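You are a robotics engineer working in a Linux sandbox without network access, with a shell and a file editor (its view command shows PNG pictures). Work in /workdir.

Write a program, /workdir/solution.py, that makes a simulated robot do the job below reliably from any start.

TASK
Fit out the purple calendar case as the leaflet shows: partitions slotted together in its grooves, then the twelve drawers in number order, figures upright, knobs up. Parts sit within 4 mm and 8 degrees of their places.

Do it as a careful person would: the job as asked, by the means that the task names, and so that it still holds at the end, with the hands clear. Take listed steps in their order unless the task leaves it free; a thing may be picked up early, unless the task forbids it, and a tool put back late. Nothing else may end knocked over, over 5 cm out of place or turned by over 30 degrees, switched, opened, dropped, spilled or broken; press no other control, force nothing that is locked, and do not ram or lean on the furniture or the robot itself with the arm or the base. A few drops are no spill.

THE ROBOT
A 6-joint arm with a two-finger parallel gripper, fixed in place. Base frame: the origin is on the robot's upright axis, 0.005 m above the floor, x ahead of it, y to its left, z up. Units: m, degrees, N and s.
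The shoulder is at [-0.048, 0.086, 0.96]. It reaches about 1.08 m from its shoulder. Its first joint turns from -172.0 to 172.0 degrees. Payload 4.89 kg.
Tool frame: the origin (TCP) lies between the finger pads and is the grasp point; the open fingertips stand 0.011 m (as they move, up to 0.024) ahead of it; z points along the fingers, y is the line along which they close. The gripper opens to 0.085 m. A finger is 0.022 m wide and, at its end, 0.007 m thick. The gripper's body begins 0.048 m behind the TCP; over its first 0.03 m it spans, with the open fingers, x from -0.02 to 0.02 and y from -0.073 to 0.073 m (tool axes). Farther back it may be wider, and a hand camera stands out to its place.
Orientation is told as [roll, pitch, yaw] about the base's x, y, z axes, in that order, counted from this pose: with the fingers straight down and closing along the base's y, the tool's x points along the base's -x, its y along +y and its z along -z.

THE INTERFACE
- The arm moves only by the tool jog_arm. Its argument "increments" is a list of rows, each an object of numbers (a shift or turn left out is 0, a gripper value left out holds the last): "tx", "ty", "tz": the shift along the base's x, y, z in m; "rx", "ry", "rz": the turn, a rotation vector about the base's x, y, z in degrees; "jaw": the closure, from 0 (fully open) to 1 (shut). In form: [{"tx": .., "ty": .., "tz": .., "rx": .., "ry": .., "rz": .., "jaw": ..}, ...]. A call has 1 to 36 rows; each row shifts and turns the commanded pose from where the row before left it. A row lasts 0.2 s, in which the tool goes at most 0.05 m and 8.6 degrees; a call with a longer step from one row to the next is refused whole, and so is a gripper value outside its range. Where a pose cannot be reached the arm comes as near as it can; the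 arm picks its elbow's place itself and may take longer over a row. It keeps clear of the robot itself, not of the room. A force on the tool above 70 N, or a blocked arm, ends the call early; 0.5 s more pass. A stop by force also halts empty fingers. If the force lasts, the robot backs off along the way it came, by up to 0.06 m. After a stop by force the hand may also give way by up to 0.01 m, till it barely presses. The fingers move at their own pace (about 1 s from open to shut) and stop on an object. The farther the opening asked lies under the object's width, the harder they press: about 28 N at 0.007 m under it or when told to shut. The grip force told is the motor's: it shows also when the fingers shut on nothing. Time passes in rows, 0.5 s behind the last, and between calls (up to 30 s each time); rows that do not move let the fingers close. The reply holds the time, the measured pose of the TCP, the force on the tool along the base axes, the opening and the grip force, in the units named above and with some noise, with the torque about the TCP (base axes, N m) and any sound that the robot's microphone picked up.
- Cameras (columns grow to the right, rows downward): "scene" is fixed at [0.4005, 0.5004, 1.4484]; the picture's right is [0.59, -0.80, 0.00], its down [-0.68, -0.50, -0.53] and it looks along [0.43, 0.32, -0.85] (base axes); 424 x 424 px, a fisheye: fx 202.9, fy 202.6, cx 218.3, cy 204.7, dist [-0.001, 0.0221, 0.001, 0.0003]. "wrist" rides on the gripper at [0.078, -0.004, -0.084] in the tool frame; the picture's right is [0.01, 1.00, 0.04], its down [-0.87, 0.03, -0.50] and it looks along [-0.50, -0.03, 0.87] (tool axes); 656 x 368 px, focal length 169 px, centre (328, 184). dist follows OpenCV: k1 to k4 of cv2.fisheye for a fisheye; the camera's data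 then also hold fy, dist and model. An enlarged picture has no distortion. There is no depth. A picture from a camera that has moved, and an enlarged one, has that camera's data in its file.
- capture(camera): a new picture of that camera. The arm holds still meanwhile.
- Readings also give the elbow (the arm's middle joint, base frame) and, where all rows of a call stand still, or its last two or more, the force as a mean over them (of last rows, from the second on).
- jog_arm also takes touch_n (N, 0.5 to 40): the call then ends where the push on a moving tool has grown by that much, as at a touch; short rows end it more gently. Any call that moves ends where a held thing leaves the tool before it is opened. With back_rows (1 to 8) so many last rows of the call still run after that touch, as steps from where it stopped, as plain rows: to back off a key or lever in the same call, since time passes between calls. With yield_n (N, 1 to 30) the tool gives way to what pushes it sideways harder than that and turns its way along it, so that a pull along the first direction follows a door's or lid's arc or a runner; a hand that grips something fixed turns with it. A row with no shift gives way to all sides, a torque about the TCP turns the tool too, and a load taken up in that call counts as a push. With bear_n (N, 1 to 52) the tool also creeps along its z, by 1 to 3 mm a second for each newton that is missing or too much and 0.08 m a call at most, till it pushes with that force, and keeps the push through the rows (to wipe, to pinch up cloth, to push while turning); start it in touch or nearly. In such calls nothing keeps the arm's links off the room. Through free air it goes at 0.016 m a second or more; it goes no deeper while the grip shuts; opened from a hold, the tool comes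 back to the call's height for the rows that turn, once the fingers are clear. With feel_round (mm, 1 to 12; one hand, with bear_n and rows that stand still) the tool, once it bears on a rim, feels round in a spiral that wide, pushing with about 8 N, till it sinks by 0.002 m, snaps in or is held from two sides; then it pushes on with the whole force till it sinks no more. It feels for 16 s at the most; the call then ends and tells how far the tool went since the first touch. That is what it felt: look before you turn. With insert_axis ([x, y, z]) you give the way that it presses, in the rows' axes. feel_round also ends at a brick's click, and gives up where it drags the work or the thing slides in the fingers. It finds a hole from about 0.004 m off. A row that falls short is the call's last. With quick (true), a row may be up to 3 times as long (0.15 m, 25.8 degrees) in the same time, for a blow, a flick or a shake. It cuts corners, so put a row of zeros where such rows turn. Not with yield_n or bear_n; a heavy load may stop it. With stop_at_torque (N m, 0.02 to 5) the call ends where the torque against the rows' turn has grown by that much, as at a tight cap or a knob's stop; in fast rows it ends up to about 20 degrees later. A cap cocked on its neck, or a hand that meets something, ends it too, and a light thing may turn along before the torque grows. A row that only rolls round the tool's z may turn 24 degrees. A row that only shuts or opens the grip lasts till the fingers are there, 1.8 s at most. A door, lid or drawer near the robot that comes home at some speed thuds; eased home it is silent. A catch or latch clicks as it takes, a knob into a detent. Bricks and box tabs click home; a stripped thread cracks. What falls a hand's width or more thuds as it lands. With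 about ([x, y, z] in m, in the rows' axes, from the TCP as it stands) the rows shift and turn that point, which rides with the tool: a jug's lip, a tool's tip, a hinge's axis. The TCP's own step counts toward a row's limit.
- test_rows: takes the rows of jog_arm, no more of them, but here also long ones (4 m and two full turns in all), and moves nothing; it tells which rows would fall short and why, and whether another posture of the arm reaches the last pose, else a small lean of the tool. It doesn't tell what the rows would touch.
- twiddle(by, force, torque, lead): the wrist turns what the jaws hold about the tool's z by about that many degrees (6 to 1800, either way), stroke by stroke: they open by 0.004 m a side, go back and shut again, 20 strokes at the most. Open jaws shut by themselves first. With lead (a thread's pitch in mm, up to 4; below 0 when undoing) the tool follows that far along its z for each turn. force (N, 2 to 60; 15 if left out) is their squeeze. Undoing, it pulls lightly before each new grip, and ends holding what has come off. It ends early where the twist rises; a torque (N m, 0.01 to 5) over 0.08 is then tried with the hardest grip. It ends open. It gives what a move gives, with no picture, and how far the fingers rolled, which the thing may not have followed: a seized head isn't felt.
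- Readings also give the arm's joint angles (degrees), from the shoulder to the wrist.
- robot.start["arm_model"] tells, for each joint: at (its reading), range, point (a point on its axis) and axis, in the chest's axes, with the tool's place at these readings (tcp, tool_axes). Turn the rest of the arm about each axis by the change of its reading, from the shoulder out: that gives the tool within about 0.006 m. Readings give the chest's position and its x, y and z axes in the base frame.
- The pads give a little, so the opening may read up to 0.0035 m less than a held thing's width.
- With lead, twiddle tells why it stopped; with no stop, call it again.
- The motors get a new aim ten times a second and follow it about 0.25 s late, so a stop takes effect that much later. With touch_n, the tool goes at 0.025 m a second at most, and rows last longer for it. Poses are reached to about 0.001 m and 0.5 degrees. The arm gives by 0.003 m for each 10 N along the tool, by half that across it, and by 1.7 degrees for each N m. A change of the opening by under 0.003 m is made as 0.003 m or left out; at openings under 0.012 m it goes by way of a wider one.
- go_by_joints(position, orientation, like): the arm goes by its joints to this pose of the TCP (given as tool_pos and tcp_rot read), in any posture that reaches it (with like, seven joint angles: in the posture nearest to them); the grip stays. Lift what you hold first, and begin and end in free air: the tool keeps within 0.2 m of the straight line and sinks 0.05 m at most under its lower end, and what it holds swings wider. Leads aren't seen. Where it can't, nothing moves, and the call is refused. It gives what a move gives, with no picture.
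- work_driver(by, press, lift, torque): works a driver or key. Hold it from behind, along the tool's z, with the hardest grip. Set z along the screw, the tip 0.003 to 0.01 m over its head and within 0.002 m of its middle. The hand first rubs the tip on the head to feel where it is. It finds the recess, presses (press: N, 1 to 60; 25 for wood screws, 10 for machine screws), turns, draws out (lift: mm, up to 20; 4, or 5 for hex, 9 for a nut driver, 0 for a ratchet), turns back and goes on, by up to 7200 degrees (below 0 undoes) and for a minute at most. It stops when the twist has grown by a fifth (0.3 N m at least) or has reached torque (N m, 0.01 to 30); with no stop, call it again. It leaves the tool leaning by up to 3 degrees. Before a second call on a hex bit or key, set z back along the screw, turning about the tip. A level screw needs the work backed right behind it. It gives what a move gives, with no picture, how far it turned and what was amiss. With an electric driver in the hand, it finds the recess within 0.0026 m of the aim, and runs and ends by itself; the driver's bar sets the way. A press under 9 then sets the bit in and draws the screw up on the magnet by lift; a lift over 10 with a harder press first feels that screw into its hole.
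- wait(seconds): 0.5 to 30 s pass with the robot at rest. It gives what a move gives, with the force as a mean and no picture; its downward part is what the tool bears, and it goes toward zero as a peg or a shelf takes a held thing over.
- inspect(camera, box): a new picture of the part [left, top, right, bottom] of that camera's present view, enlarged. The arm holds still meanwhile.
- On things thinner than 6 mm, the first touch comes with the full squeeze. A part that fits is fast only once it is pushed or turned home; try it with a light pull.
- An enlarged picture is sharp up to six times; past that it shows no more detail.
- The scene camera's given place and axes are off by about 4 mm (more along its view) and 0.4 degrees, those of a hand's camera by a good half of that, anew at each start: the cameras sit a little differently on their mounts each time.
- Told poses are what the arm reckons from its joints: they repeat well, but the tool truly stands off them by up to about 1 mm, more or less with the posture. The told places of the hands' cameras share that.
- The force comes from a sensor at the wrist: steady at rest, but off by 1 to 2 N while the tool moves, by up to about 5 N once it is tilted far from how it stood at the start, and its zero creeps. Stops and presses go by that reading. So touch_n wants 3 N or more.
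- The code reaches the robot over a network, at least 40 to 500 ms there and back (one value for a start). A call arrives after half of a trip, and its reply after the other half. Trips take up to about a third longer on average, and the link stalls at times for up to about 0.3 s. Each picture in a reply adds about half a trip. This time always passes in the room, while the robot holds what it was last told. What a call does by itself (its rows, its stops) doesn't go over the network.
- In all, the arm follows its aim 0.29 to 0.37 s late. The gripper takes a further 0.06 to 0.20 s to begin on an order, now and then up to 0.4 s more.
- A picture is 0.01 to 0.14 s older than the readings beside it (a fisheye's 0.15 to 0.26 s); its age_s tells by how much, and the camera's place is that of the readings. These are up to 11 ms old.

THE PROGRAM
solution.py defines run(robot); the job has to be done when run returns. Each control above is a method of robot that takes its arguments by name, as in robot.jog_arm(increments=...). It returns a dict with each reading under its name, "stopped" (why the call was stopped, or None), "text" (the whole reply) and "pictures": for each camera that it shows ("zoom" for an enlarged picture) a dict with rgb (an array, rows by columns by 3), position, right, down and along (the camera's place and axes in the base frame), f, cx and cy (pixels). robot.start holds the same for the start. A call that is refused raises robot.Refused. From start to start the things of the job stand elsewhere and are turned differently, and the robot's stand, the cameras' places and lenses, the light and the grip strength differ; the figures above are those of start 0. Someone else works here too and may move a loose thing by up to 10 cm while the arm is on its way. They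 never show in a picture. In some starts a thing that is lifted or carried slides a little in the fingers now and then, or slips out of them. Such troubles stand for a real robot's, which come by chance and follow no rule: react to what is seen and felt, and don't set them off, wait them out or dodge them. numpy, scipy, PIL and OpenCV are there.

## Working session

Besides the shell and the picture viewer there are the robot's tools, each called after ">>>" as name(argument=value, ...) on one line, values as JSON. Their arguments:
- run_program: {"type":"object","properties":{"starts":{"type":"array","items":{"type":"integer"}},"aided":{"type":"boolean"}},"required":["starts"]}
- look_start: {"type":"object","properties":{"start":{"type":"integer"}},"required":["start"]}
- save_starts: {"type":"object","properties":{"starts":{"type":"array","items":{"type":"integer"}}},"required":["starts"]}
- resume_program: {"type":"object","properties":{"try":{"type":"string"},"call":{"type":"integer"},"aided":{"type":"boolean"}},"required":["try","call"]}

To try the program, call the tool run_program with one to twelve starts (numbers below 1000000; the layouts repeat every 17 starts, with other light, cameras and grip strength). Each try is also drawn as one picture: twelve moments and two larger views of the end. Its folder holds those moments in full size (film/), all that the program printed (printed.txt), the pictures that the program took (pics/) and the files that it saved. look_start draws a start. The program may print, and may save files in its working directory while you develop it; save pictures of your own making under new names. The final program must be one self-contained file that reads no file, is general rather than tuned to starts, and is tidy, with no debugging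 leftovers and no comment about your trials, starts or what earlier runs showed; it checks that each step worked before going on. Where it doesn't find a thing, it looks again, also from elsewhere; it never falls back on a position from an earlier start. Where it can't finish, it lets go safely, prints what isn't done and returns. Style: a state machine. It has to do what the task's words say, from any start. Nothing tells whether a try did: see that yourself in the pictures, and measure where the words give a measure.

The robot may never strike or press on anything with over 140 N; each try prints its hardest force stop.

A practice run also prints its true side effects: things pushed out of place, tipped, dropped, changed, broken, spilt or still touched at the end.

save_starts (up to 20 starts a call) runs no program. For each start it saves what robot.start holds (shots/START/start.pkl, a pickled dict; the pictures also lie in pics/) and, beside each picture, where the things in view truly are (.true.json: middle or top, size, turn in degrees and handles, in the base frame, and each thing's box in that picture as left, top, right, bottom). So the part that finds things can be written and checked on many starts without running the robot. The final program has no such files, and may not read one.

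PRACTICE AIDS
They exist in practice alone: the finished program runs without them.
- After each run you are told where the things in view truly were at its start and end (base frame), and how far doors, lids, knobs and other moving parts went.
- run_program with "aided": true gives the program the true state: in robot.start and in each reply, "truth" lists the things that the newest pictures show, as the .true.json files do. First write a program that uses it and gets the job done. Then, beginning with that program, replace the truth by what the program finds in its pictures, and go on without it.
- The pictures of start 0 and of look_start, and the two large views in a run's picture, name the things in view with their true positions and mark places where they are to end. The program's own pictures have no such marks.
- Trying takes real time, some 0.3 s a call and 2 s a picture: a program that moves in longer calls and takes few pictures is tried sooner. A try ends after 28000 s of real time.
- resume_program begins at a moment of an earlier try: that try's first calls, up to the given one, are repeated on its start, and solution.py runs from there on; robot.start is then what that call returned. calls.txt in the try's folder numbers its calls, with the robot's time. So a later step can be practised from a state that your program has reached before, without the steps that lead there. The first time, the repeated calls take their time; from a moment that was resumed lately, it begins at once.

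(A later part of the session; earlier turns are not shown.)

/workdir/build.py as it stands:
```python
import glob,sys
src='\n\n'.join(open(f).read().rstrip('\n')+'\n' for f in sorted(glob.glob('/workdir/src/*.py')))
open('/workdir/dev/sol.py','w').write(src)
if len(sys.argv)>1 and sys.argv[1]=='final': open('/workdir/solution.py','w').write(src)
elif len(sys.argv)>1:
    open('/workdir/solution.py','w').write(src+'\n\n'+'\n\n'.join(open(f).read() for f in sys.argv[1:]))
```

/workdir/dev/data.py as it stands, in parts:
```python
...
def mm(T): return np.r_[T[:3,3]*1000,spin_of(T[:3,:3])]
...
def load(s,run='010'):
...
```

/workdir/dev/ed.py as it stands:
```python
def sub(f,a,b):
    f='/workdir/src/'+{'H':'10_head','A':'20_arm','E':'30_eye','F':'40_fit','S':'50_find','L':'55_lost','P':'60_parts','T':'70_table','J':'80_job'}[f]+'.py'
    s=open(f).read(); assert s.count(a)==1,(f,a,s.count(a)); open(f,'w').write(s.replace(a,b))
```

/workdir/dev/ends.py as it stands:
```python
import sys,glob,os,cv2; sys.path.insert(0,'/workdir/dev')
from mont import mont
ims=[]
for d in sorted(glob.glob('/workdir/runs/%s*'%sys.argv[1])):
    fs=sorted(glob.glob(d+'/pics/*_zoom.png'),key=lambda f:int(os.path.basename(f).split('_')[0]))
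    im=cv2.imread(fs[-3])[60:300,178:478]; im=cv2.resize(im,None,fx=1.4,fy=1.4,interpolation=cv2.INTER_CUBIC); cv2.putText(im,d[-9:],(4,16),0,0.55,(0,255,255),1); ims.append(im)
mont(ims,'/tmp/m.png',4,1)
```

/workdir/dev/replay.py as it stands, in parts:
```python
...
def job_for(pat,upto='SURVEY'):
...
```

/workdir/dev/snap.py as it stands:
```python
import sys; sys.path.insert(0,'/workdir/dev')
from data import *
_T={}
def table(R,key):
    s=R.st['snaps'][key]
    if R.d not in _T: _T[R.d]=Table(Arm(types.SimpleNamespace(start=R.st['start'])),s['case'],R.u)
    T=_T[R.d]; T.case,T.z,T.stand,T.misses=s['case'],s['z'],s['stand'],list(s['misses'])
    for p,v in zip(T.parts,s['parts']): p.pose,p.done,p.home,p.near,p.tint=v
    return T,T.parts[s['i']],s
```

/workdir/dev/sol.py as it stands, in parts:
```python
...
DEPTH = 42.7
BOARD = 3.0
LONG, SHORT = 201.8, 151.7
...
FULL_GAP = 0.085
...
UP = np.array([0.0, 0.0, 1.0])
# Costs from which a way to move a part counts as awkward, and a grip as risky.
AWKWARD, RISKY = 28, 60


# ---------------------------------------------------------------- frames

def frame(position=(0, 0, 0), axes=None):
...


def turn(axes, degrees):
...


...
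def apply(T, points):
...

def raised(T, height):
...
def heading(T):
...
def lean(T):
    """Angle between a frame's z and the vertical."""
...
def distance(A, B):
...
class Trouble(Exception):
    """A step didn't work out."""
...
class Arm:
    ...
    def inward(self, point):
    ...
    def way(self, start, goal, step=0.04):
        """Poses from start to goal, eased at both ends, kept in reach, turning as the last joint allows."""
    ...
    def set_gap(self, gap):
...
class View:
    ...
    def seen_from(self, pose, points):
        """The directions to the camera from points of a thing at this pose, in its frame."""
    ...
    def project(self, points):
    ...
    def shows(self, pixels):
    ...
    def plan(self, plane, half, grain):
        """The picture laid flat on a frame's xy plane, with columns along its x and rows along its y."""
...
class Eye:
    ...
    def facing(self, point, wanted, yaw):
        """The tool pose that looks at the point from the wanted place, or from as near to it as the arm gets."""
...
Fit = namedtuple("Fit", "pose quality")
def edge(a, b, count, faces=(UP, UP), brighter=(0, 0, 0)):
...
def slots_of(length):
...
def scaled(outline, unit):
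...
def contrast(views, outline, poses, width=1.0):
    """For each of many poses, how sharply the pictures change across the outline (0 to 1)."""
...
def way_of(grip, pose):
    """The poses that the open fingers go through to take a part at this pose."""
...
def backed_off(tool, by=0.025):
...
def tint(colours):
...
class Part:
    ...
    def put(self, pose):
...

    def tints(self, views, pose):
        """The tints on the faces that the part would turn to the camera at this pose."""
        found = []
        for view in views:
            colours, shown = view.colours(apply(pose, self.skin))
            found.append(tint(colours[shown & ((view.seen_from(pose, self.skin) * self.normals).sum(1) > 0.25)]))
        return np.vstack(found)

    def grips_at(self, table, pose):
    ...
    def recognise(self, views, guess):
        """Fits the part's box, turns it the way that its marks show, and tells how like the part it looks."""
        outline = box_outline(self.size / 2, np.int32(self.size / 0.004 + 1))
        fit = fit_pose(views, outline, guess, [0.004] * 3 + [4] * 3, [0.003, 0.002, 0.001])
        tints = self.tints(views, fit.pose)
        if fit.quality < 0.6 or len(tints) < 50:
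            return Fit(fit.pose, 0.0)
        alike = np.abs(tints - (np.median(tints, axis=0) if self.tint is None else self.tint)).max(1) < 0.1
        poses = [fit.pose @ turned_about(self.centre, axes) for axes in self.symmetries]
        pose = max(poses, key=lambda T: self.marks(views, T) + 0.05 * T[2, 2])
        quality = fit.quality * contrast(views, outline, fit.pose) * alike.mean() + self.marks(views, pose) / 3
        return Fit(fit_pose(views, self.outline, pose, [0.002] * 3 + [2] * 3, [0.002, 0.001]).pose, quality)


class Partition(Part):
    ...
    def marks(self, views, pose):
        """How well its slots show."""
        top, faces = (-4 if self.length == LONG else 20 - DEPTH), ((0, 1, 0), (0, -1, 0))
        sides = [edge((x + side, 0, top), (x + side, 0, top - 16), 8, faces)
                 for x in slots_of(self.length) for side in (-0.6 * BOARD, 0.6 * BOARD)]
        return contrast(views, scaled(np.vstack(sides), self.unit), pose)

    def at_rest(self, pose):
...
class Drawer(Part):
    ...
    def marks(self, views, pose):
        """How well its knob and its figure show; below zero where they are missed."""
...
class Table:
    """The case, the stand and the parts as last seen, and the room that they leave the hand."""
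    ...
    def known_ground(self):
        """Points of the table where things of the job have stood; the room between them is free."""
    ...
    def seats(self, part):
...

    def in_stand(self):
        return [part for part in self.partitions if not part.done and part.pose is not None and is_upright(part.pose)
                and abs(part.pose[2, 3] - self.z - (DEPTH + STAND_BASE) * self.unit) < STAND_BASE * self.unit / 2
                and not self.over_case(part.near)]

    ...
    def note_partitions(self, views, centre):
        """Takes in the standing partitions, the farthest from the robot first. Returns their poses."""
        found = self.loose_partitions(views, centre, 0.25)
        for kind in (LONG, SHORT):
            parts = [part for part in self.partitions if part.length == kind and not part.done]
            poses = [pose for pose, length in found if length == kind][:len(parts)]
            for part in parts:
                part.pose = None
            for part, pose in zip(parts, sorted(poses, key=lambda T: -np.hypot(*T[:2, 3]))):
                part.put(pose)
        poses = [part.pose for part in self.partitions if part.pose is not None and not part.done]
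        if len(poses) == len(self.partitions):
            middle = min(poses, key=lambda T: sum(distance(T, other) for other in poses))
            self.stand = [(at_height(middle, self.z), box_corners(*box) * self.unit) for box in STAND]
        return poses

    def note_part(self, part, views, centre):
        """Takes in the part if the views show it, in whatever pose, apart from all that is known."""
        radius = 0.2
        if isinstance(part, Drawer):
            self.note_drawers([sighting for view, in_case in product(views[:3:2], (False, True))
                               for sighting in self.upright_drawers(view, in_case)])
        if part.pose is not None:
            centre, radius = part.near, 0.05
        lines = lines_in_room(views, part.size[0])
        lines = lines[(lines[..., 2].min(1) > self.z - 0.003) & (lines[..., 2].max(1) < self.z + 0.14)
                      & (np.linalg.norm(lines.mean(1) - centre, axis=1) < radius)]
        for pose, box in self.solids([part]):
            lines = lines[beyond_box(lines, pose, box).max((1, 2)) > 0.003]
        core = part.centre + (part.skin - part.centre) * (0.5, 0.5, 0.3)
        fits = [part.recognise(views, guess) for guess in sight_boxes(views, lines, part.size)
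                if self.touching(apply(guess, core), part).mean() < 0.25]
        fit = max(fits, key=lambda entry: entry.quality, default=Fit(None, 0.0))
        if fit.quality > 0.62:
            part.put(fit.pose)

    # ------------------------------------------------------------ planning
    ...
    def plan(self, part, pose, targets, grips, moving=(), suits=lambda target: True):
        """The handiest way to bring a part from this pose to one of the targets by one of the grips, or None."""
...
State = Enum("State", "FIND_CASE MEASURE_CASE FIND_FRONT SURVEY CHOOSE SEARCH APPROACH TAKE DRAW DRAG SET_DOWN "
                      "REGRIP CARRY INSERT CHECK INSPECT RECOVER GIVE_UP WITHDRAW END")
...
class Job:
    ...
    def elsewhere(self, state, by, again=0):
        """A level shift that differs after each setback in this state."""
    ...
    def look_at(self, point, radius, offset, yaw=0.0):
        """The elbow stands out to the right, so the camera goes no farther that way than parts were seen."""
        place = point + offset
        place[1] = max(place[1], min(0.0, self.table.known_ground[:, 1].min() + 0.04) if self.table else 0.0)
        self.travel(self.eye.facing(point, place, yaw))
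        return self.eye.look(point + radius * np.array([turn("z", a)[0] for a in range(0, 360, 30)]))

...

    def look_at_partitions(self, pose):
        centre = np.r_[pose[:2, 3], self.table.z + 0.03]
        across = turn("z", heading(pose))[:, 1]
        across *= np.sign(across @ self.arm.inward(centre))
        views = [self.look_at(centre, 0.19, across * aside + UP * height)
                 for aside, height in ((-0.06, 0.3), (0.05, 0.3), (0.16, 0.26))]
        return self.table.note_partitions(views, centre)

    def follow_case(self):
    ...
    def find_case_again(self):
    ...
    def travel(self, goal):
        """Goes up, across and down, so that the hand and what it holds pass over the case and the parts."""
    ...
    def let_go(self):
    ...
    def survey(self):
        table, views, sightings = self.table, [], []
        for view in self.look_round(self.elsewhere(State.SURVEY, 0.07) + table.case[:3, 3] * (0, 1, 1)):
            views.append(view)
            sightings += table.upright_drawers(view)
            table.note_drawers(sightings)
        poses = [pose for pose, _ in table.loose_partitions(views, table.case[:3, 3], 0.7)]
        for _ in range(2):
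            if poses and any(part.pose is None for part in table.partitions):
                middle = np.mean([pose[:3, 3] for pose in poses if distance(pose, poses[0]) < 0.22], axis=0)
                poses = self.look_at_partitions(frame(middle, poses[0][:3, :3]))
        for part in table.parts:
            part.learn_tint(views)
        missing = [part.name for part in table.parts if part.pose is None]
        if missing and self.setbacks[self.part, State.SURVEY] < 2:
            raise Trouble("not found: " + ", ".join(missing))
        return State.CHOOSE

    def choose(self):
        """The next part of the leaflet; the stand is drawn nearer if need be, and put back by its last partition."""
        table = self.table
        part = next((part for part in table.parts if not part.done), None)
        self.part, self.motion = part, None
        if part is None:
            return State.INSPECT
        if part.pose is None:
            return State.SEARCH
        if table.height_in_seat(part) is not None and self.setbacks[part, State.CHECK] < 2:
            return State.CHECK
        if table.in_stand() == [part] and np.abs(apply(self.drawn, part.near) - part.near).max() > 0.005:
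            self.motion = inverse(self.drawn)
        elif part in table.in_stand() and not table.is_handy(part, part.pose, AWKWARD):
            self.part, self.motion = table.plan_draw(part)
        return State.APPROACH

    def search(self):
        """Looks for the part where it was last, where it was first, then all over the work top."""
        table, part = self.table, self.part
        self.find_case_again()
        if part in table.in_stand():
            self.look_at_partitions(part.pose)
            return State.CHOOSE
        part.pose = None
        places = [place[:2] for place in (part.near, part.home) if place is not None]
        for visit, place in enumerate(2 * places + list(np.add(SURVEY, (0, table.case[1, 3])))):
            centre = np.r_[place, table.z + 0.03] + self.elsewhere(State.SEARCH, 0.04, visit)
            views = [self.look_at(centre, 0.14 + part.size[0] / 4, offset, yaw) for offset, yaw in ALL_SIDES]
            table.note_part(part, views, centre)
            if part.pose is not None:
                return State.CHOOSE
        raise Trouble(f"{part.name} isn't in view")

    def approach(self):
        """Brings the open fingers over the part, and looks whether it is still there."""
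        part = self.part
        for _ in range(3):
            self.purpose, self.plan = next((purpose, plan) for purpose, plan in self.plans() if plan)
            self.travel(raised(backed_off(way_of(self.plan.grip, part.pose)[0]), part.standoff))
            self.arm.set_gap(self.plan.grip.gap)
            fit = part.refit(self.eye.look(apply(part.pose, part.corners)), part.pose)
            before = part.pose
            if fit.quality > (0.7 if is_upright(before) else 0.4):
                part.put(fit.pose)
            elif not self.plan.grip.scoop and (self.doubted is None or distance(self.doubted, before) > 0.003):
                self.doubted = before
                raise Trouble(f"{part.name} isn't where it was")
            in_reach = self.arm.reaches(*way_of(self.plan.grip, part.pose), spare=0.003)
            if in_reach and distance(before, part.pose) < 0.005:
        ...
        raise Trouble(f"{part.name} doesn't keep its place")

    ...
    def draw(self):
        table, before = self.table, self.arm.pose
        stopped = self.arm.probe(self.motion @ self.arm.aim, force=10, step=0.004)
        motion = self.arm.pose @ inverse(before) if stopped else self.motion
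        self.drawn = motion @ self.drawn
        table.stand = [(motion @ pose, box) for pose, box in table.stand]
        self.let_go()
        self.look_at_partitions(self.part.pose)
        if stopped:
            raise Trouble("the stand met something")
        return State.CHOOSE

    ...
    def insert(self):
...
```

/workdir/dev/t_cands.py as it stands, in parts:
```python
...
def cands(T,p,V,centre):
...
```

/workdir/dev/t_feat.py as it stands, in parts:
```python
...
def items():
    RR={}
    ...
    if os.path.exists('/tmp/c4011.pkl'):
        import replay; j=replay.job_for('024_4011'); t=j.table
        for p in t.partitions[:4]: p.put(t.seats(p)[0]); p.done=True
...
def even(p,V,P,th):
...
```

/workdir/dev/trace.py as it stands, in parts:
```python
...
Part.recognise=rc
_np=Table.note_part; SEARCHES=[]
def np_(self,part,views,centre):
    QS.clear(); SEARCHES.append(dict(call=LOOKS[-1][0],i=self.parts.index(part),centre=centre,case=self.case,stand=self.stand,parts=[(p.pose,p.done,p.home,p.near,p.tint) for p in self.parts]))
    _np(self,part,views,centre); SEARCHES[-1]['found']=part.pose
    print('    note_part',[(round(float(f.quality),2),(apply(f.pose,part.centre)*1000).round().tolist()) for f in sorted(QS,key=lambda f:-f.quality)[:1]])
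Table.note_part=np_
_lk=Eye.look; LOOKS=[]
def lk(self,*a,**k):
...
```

```bash
cd /workdir && cat > /tmp/e1.py <<'EOF'
import sys; sys.path.insert(0,'/workdir/dev')
from ed import sub
# marks: dark slots on an even face; visibility
sub('P','''    def tints(self, views, pose):
        """The tints on the faces that the part would turn to the camera at this pose."""
        found = []
        for view in views:
            colours, shown = view.colours(apply(pose, self.skin))
            found.append(tint(colours[shown & ((view.seen_from(pose, self.skin) * self.normals).sum(1) > 0.25)]))
        return np.vstack(found)
''','''    def colours(self, views, pose):
        """For each view, the colours on the faces that the part would turn to it at this pose."""
        for view in views:
            colours, shown = view.colours(apply(pose, self.skin))
            yield colours[shown & ((view.seen_from(pose, self.skin) * self.normals).sum(1) > 0.25)]

    def tints(self, views, pose):
        return tint(np.vstack(list(self.colours(views, pose))))
''')
sub('P','''        quality = fit.quality * contrast(views, outline, fit.pose) * alike.mean() + self.marks(views, pose) / 3
''','''        in_sight = np.mean([view.shows(view.project(apply(pose, self.skin))) for view in views])
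        quality = (fit.quality * contrast(views, outline, fit.pose) * alike.mean() * min(1, in_sight / 0.7)
                   + self.marks(views, pose) / 3)
''')
sub('P','''        """How well its slots show."""
        top, faces = (-4 if self.length == LONG else 20 - DEPTH), ((0, 1, 0), (0, -1, 0))
        sides = [edge((x + side, 0, top), (x + side, 0, top - 16), 8, faces)
                 for x in slots_of(self.length) for side in (-0.6 * BOARD, 0.6 * BOARD)]
        return contrast(views, scaled(np.vstack(sides), self.unit), pose)
''','''        """How well its slots show, as dark strips on a face that is otherwise even."""
        top, faces = (-4 if self.length == LONG else 20 - DEPTH), ((0, 1, 0), (0, -1, 0))
        sides = [edge((x + side, 0, top), (x + side, 0, top - 16), 8, faces, (side, 0, 0))
                 for x in slots_of(self.length) for side in (-0.6 * BOARD, 0.6 * BOARD)]
        shades = [np.log(colours + 5).mean(1) for colours in self.colours(views, pose) if len(colours)]
        uneven = np.concatenate([np.abs(shade - np.median(shade)) > 0.15 for shade in shades])
        return 1.5 * contrast(views, scaled(np.vstack(sides), self.unit), pose) - uneven.mean()
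''')
# table
sub('T','''            for part in parts:
                part.pose = None
            for part, pose in zip(parts, sorted(''','''            vacated = [part.near for part in parts if part.near is not None
                       and all(np.linalg.norm(part.near[:2] - pose[:2, 3]) > 0.02 for pose in poses)]
            for part in parts[::-1]:
                part.pose, part.near = None, vacated.pop() if vacated else None
            for part, pose in zip(parts, sorted(''')
sub('T','''    def note_part(self, part, views, centre):
        """Takes in the part if the views show it, in whatever pose, apart from all that is known."""
''','''    def sight_part(self, part, views, centre):
        """The best fit of the part to the views, in whatever pose, apart from all that is known."""
''')
sub('T','''        if fit.quality > 0.62:
            part.put(fit.pose)
''','''        return fit if part.pose is None else Fit(fit.pose if fit.quality > LIKELY else part.pose, np.inf)
''')
sub('H','''AWKWARD, RISKY = 28, 60
''','''AWKWARD, RISKY = 28, 60

# The quality from which a sighting of a lost part is believed.
LIKELY = 0.62
''')
# job
sub('J','''        """The elbow stands out to the right, so the camera goes no farther that way than parts were seen."""
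        place = point + offset
        place[1] = max(place[1], min(0.0, self.table.known_ground[:, 1].min() + 0.04) if self.table else 0.0)
        self.travel(self.eye.facing(point, place, yaw))
''','''        """A picture of a place; for a wide one the fingers are opened out of the way.

        The elbow stands out to the right, so the camera goes no farther that way than parts were seen."""
        place = point + offset
        place[1] = max(place[1], min(0.0, self.table.known_ground[:, 1].min() + 0.04) if self.table else 0.0)
        self.travel(self.eye.facing(point, place, yaw))
        if radius > 0.14 and self.hold is None and self.arm.gap < FULL_GAP - 0.005:
            self.arm.set_gap(FULL_GAP)
''')
sub('J','''    def look_at_partitions(self, pose):
        centre = np.r_[pose[:2, 3], self.table.z + 0.03]
        across = turn("z", heading(pose))[:, 1]
        across *= np.sign(across @ self.arm.inward(centre))
        views = [self.look_at(centre, 0.19, across * aside + UP * height)
                 for aside, height in ((-0.06, 0.3), (0.05, 0.3), (0.16, 0.26))]
        return self.table.note_partitions(views, centre)
''','''    def look_at_partitions(self, poses):
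        """Takes in the partitions that stand near these poses, looking again from elsewhere while one is missed."""
        table, views = self.table, []
        for again in range(3):
            middle = np.mean([pose[:2, 3] for pose in poses if distance(pose, poses[0]) < 0.22], axis=0)
            centre = np.r_[middle, table.z + 0.03] + self.elsewhere(State.SEARCH, 0.04, again)
            across = turn("z", heading(poses[0]))[:, 1]
            across *= np.sign(across @ self.arm.inward(centre))
            views += [self.look_at(centre, 0.19, across * aside + UP * height)
                      for aside, height in ((-0.06, 0.3), (0.05, 0.3), (0.16, 0.26))]
            poses = table.note_partitions(views, centre) or poses
            if table.partitions_known():
                break
''')
sub('J','''        for _ in range(2):
            if poses and any(part.pose is None for part in table.partitions):
                middle = np.mean([pose[:3, 3] for pose in poses if distance(pose, poses[0]) < 0.22], axis=0)
                poses = self.look_at_partitions(frame(middle, poses[0][:3, :3]))
''','''        if poses and not table.partitions_known():
            self.look_at_partitions(poses)
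''')
sub('T','''    def in_stand(self):
''','''    def partitions_known(self):
        return all(part.pose is not None for part in self.partitions)

    def in_stand(self):
''')
sub('J','''        if table.in_stand() == [part] and np.abs(apply(self.drawn, part.near) - part.near).max() > 0.005:
''','''        is_last = table.in_stand() == [part] and table.partitions_known()
        if is_last and np.abs(apply(self.drawn, part.near) - part.near).max() > 0.005:
''')
sub('J','''        """Looks for the part where it was last, where it was first, then all over the work top."""
        table, part = self.table, self.part
        self.find_case_again()
        if part in table.in_stand():
            self.look_at_partitions(part.pose)
            return State.CHOOSE
        part.pose = None
''','''        """Looks for the part where it was last, where it was first, then all over the work top.

        The longer it has been worked on in vain, the surer a sighting has to be to end the search early."""
        table, part = self.table, self.part
        self.find_case_again()
        if part in table.in_stand():
            self.look_at_partitions([other.pose for other in table.in_stand()])
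            return State.CHOOSE
        part.pose, best = None, Fit(None, LIKELY)
''')
sub('J','''            table.note_part(part, views, centre)
            if part.pose is not None:
                return State.CHOOSE
        raise Trouble(f"{part.name} isn't in view")
''','''            best = max(best, table.sight_part(part, views, centre), key=lambda fit: fit.quality)
            if best.quality > LIKELY + 0.003 * self.steps[part]:
                break
        if best.pose is None:
            raise Trouble(f"{part.name} isn't in view")
        part.put(best.pose)
        return State.CHOOSE
''')
sub('J','''            self.travel(raised(backed_off(way_of(self.plan.grip, part.pose)[0]), part.standoff))
            self.arm.set_gap(self.plan.grip.gap)
''','''            too_wide = self.arm.gap > self.plan.grip.gap + 0.003
            if too_wide:
                self.arm.set_gap(self.plan.grip.gap)
            self.travel(raised(backed_off(way_of(self.plan.grip, part.pose)[0]), part.standoff))
            if not too_wide:
                self.arm.set_gap(self.plan.grip.gap)
''')
sub('J','''        table.stand = [(motion @ pose, box) for pose, box in table.stand]
        self.let_go()
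        self.look_at_partitions(self.part.pose)
''','''        table.stand = [(motion @ pose, box) for pose, box in table.stand]
        for part in riders:
            part.put(motion @ part.pose)
        self.let_go()
        self.look_at_partitions([part.pose for part in riders])
''')
sub('J','''        table, before = self.table, self.arm.pose
''','''        table, before = self.table, self.arm.pose
        riders = {self.part, *table.in_stand()}
''')
EOF
python3 /tmp/e1.py && python3 build.py && grep -n "near" src/*.py | grep -v "^src/50\|^src/40" | cut -c1-170
```

```text
src/10_head.py:168:    """How near the points come to a box; below zero inside it."""
src/30_eye.py:133:        """The tool pose that looks at the point from the wanted place, or from as near to it as the arm gets."""
src/60_parts.py:52:        self.near = None        # where to look for it
src/60_parts.py:62:        self.pose, self.near = self.at_rest(pose), apply(pose, self.centre)
src/60_parts.py:63:        self.home = self.near if self.home is None else self.home
src/60_parts.py:113:        """By its faces, from the top edge; best near the middle, beside the slot."""
src/60_parts.py:181:        """A board that only leans a little in its slot is taken as upright over its foot; one nearly flat, as flat."""
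src/70_table.py:38:        return np.vstack([self.rim] + [point for part in self.parts for point in (part.home, part.near)
src/70_table.py:69:                and not self.over_case(part.near)]
src/70_table.py:116:            vacated = [part.near for part in parts if part.near is not None
src/70_table.py:117:                       and all(np.linalg.norm(part.near[:2] - pose[:2, 3]) > 0.02 for pose in poses)]
src/70_table.py:119:                part.pose, part.near = None, vacated.pop() if vacated else None
src/70_table.py:135:            centre, radius = part.near, 0.05
src/70_table.py:212:        downhill, upper_edge = -unit_vector(slope * (1, 1, 0)), part.near + slope * part.size[2] / 2
src/70_table.py:228:            away = min([0.15] + [np.linalg.norm(part.near + shift - miss[:3, 3]) for miss in self.misses])
src/70_table.py:230:                    + 0.3 * shift @ self.arm.inward(part.near) + self.in_free_room(part.near + shift, 0.02))
src/70_table.py:243:        handle = min(parts, key=lambda other: np.linalg.norm(other.near - self.arm.pivot))
src/70_table.py:244:        toward = handle.pose[:3, 1] * np.sign(handle.pose[:3, 1] @ self.arm.inward(handle.near))
src/70_table.py:247:            motion = frame(turn("z", yaw / 2) @ toward * shift) @ turned_about(handle.near, turn("z", yaw))
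src/80_job.py:87:        """Takes in the partitions that stand near these poses, looking again from elsewhere while one is missed."""
src/80_job.py:201:        if not is_upright(part.pose) and sum(distance(miss, frame(part.near)) < 0.04 for miss in table.misses) > 1:
src/80_job.py:267:        """The next part of the leaflet; the stand is drawn nearer if need be, and put back by its last partition."""
src/80_job.py:278:        if is_last and np.abs(apply(self.drawn, part.near) - part.near).max() > 0.005:
src/80_job.py:294:        places = [place[:2] for place in (part.near, part.home) if place is not None]
src/80_job.py:498:            part.near = here + np.clip((part.near - here) / 2, -0.035, 0.035)
```

```bash
cd /workdir && python3 - <<'EOF'
import sys; sys.path.insert(0,'/workdir/dev')
from ed import sub
sub('J','''        riders = {self.part, *table.in_stand()}
''','''        riders = table.in_stand() or [self.part]
''')
s=open('/workdir/dev/trace.py').read()
s=s.replace("_np=Table.note_part","_np=Table.sight_part").replace("Table.note_part=np_","Table.sight_part=np_")
s=s.replace("_np(self,part,views,centre); SEARCHES[-1]['found']=part.pose","r=_np(self,part,views,centre); SEARCHES[-1]['found']=r.pose if r.quality>LIKELY else None")
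s=s.replace("key=lambda f:-f.quality)[:1]])\n","key=lambda f:-f.quality)[:1]])\n    return r\n")
open('/workdir/dev/trace.py','w').write(s)
EOF
python3 build.py
cp /tmp/cands.pkl /tmp/cands_old.pkl; time python3 dev/t_cands.py 017 019 020 022 023; cat > /tmp/t4.py <<'EOF'
import sys; sys.path.insert(0,'/workdir/dev')
from snap import *
A=pickle.load(open('/tmp/cands_old.pkl','rb')); B=pickle.load(open('/tmp/cands.pkl','rb')); tq=[]; fq=[]
c=lambda P:apply(P,(0,0,-.022))
for a,b in zip(A,B):
    nm=a['run'][:3]+'_'+a['run'][9:]+':%d'%a['calls'][-1]
    ref=a['cands'][0][0] if a['cands'] else None; ok=a['found'] is not None and np.linalg.norm(c(ref)-c(a['found']))<.005
    if not b['cands']: print(nm,'no cands',ok); continue
    P,q=b['cands'][0]
    if not ok: print(nm,'(no ref) old %.2f new %.2f'%(a['cands'][0][1],q),c(P)*1000,round(lean(P))); continue
    d=np.linalg.norm(c(P)-c(ref)); up=P[:3,2]@ref[:3,2]
    if d>.002 or up<.99: print(nm,'CHANGED',round(d*1000,1),round(up,2),round(q,2),round(lean(ref)),round(lean(P)))
    tq.append(q); fq+=[(round(q,2),nm) for Q,q in b['cands'] if np.linalg.norm(c(Q)-c(ref))>.04][:1]
print(np.sort(tq)[:10].round(2),sorted(fq)[::-1][:6])
EOF
python3 /tmp/t4.py
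```

```text
85
017_222:116 (no ref) old 0.87 new 0.88 [677.03 565.45 772.6 ] 0
017_222:126 (no ref) old 0.83 new 0.81 [677.38 565.34 772.44] 0
017_222:136 (no ref) old 0.86 new 0.88 [677.07 565.54 772.68] 0
019_243:103 (no ref) old 0.61 new 0.47 [606.09 588.03 760.46] 71
020_213:461 (no ref) old 0.78 new 0.46 [689.91  46.56 776.6 ] 100
020_241:63 (no ref) old 0.72 new 0.78 [627.5  402.75 769.41] 21
020_241:201 (no ref) old 0.93 new 1.02 [646.03 225.31 778.33] 89
020_241:211 no cands False
022_3003:115 (no ref) old 0.77 new 0.64 [755.79 293.35 794.34] 13
022_3003:125 (no ref) old 0.53 new 0.38 [860.67 571.95 786.11] 52
[0.61 0.65 0.7  0.72 0.73 0.73 0.74 0.75 0.76 0.77] [(np.float64(0.56), '020_241:281'), (np.float64(0.55), '020_225:288'), (np.float64(0.51), '023_3022:149'), (np.float64(0.49), '020_213:432'), (np.float64(0.48), '020_244:243'), (np.float64(0.48), '020_244:215')]
real	5m48.457s
user	11m28.512s
sys	0m0.506s
```

```bash
cd /workdir && python3 - <<'EOF'
import sys; sys.path.insert(0,'/workdir/dev')
from ed import sub
sub('H','''# The quality from which a sighting of a lost part is believed.
LIKELY = 0.62
''','''# Qualities from which a sighting of a lost part counts as likely, and as sure.
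LIKELY, SURE = 0.56, 0.62
''')
sub('J','best.quality > LIKELY + 0.003','best.quality > SURE + 0.003')
sub('T','fit.quality > LIKELY else','fit.quality > SURE else')
EOF
python3 build.py; cat dev/drop.py; cat > /tmp/t5.py <<'EOF'
import sys; sys.path.insert(0,'/workdir/dev')
from replay import *
j=job_for('024_4011'); t=j.table; u=t.unit
for p in t.partitions[:4]: p.put(t.seats(p)[0]); p.done=True
part=t.partitions[4]; part.pose=None
for ns,c in ((221,223,225,228,230),(.786,.603)),((239,241,243,245,247),(.74,.40)):
    f=t.sight_part(part,[j.view(n,0) for n in ns],np.r_[c,t.z+.03]); print(round(f.quality,2),mm(f.pose))
EOF
python3 /tmp/t5.py; python3 -c "
print([(s,s%17) for s in range(4013,4040)])"
```

```text
_move=Arm.move; _carry=Job.carry; DROP=dict(n=None,done=set())
def carry_(self):
    i=self.table.parts.index(self.part)
    if 'rng' not in DROP: DROP['rng']=np.random.default_rng(int(abs(self.robot.start['tool_pos'][2]*1e4+self.robot.start['tool_pos'][0]*1e7)))
    if i in WHICH and i not in DROP['done']:
        DROP['done'].add(i); arm,T,rng=self.arm,self.table,DROP['rng']
        arm.move(raised(arm.aim,0.02),step=0.012)
        goal=at_height(self.plan.target,T.overhead(self.part)+DEPTH*T.unit)@inverse(self.hold); up=at_height(arm.aim,goal[2,3])
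        a=arm.way(arm.aim,up); b=arm.way(up,goal); poses=[arm.aim]+a+b+b[-1:]*3
        rows=[dict(zip(("tx","ty","tz","rx","ry","rz"),np.r_[q[:3,3]-p[:3,3],spin_of(q[:3,:3]@p[:3,:3].T)].tolist())) for p,q in zip(poses,poses[1:])]
        k=len(a)+1+int(rng.random()**1.5*min(len(b),9 if i<5 else 12))
        rows[k]['jaw']=0.6; arm.jog(rows[:k+2]); arm.aim=arm.pose; arm.set_gap(0.03)
        print('!! DROP',self.part.name,k-len(a),len(b)); arm.move(raised(arm.aim,0.03)); arm.set_gap(0)
        raise Trouble('dropped')
    return _carry(self)
Job.carry=carry_
_choose=Job.choose
def choose_(self):
    r=_choose(self)
    return State.WITHDRAW if self.part is not None and self.motion is None and self.table.parts.index(self.part)>max(WHICH) else r
Job.choose=choose_
0.3 [ 714.25  411.93  776.89 -102.19  -11.12   10.11]
0.43 [ 726.03  360.3   774.44 -106.97  -13.18    9.53]
[(4013, 1), (4014, 2), (4015, 3), (4016, 4), (4017, 5), (4018, 6), (4019, 7), (4020, 8), (4021, 9), (4022, 10), (4023, 11), (4024, 12), (4025, 13), (4026, 14), (4027, 15), (4028, 16), (4029, 0), (4030, 1), (4031, 2), (4032, 3), (4033, 4), (4034, 5), (4035, 6), (4036, 7), (4037, 8), (4038, 9), (4039, 10)]
```

```bash
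cd /workdir && cat dev/which.py; echo "WHICH=(0,1,3,4)" > dev/which.py; python3 build.py dev/spy.py dev/trace.py dev/which.py dev/drop.py; python3 dev/ends.py 024
```

```text
WHICH={0,1,2,4}
```

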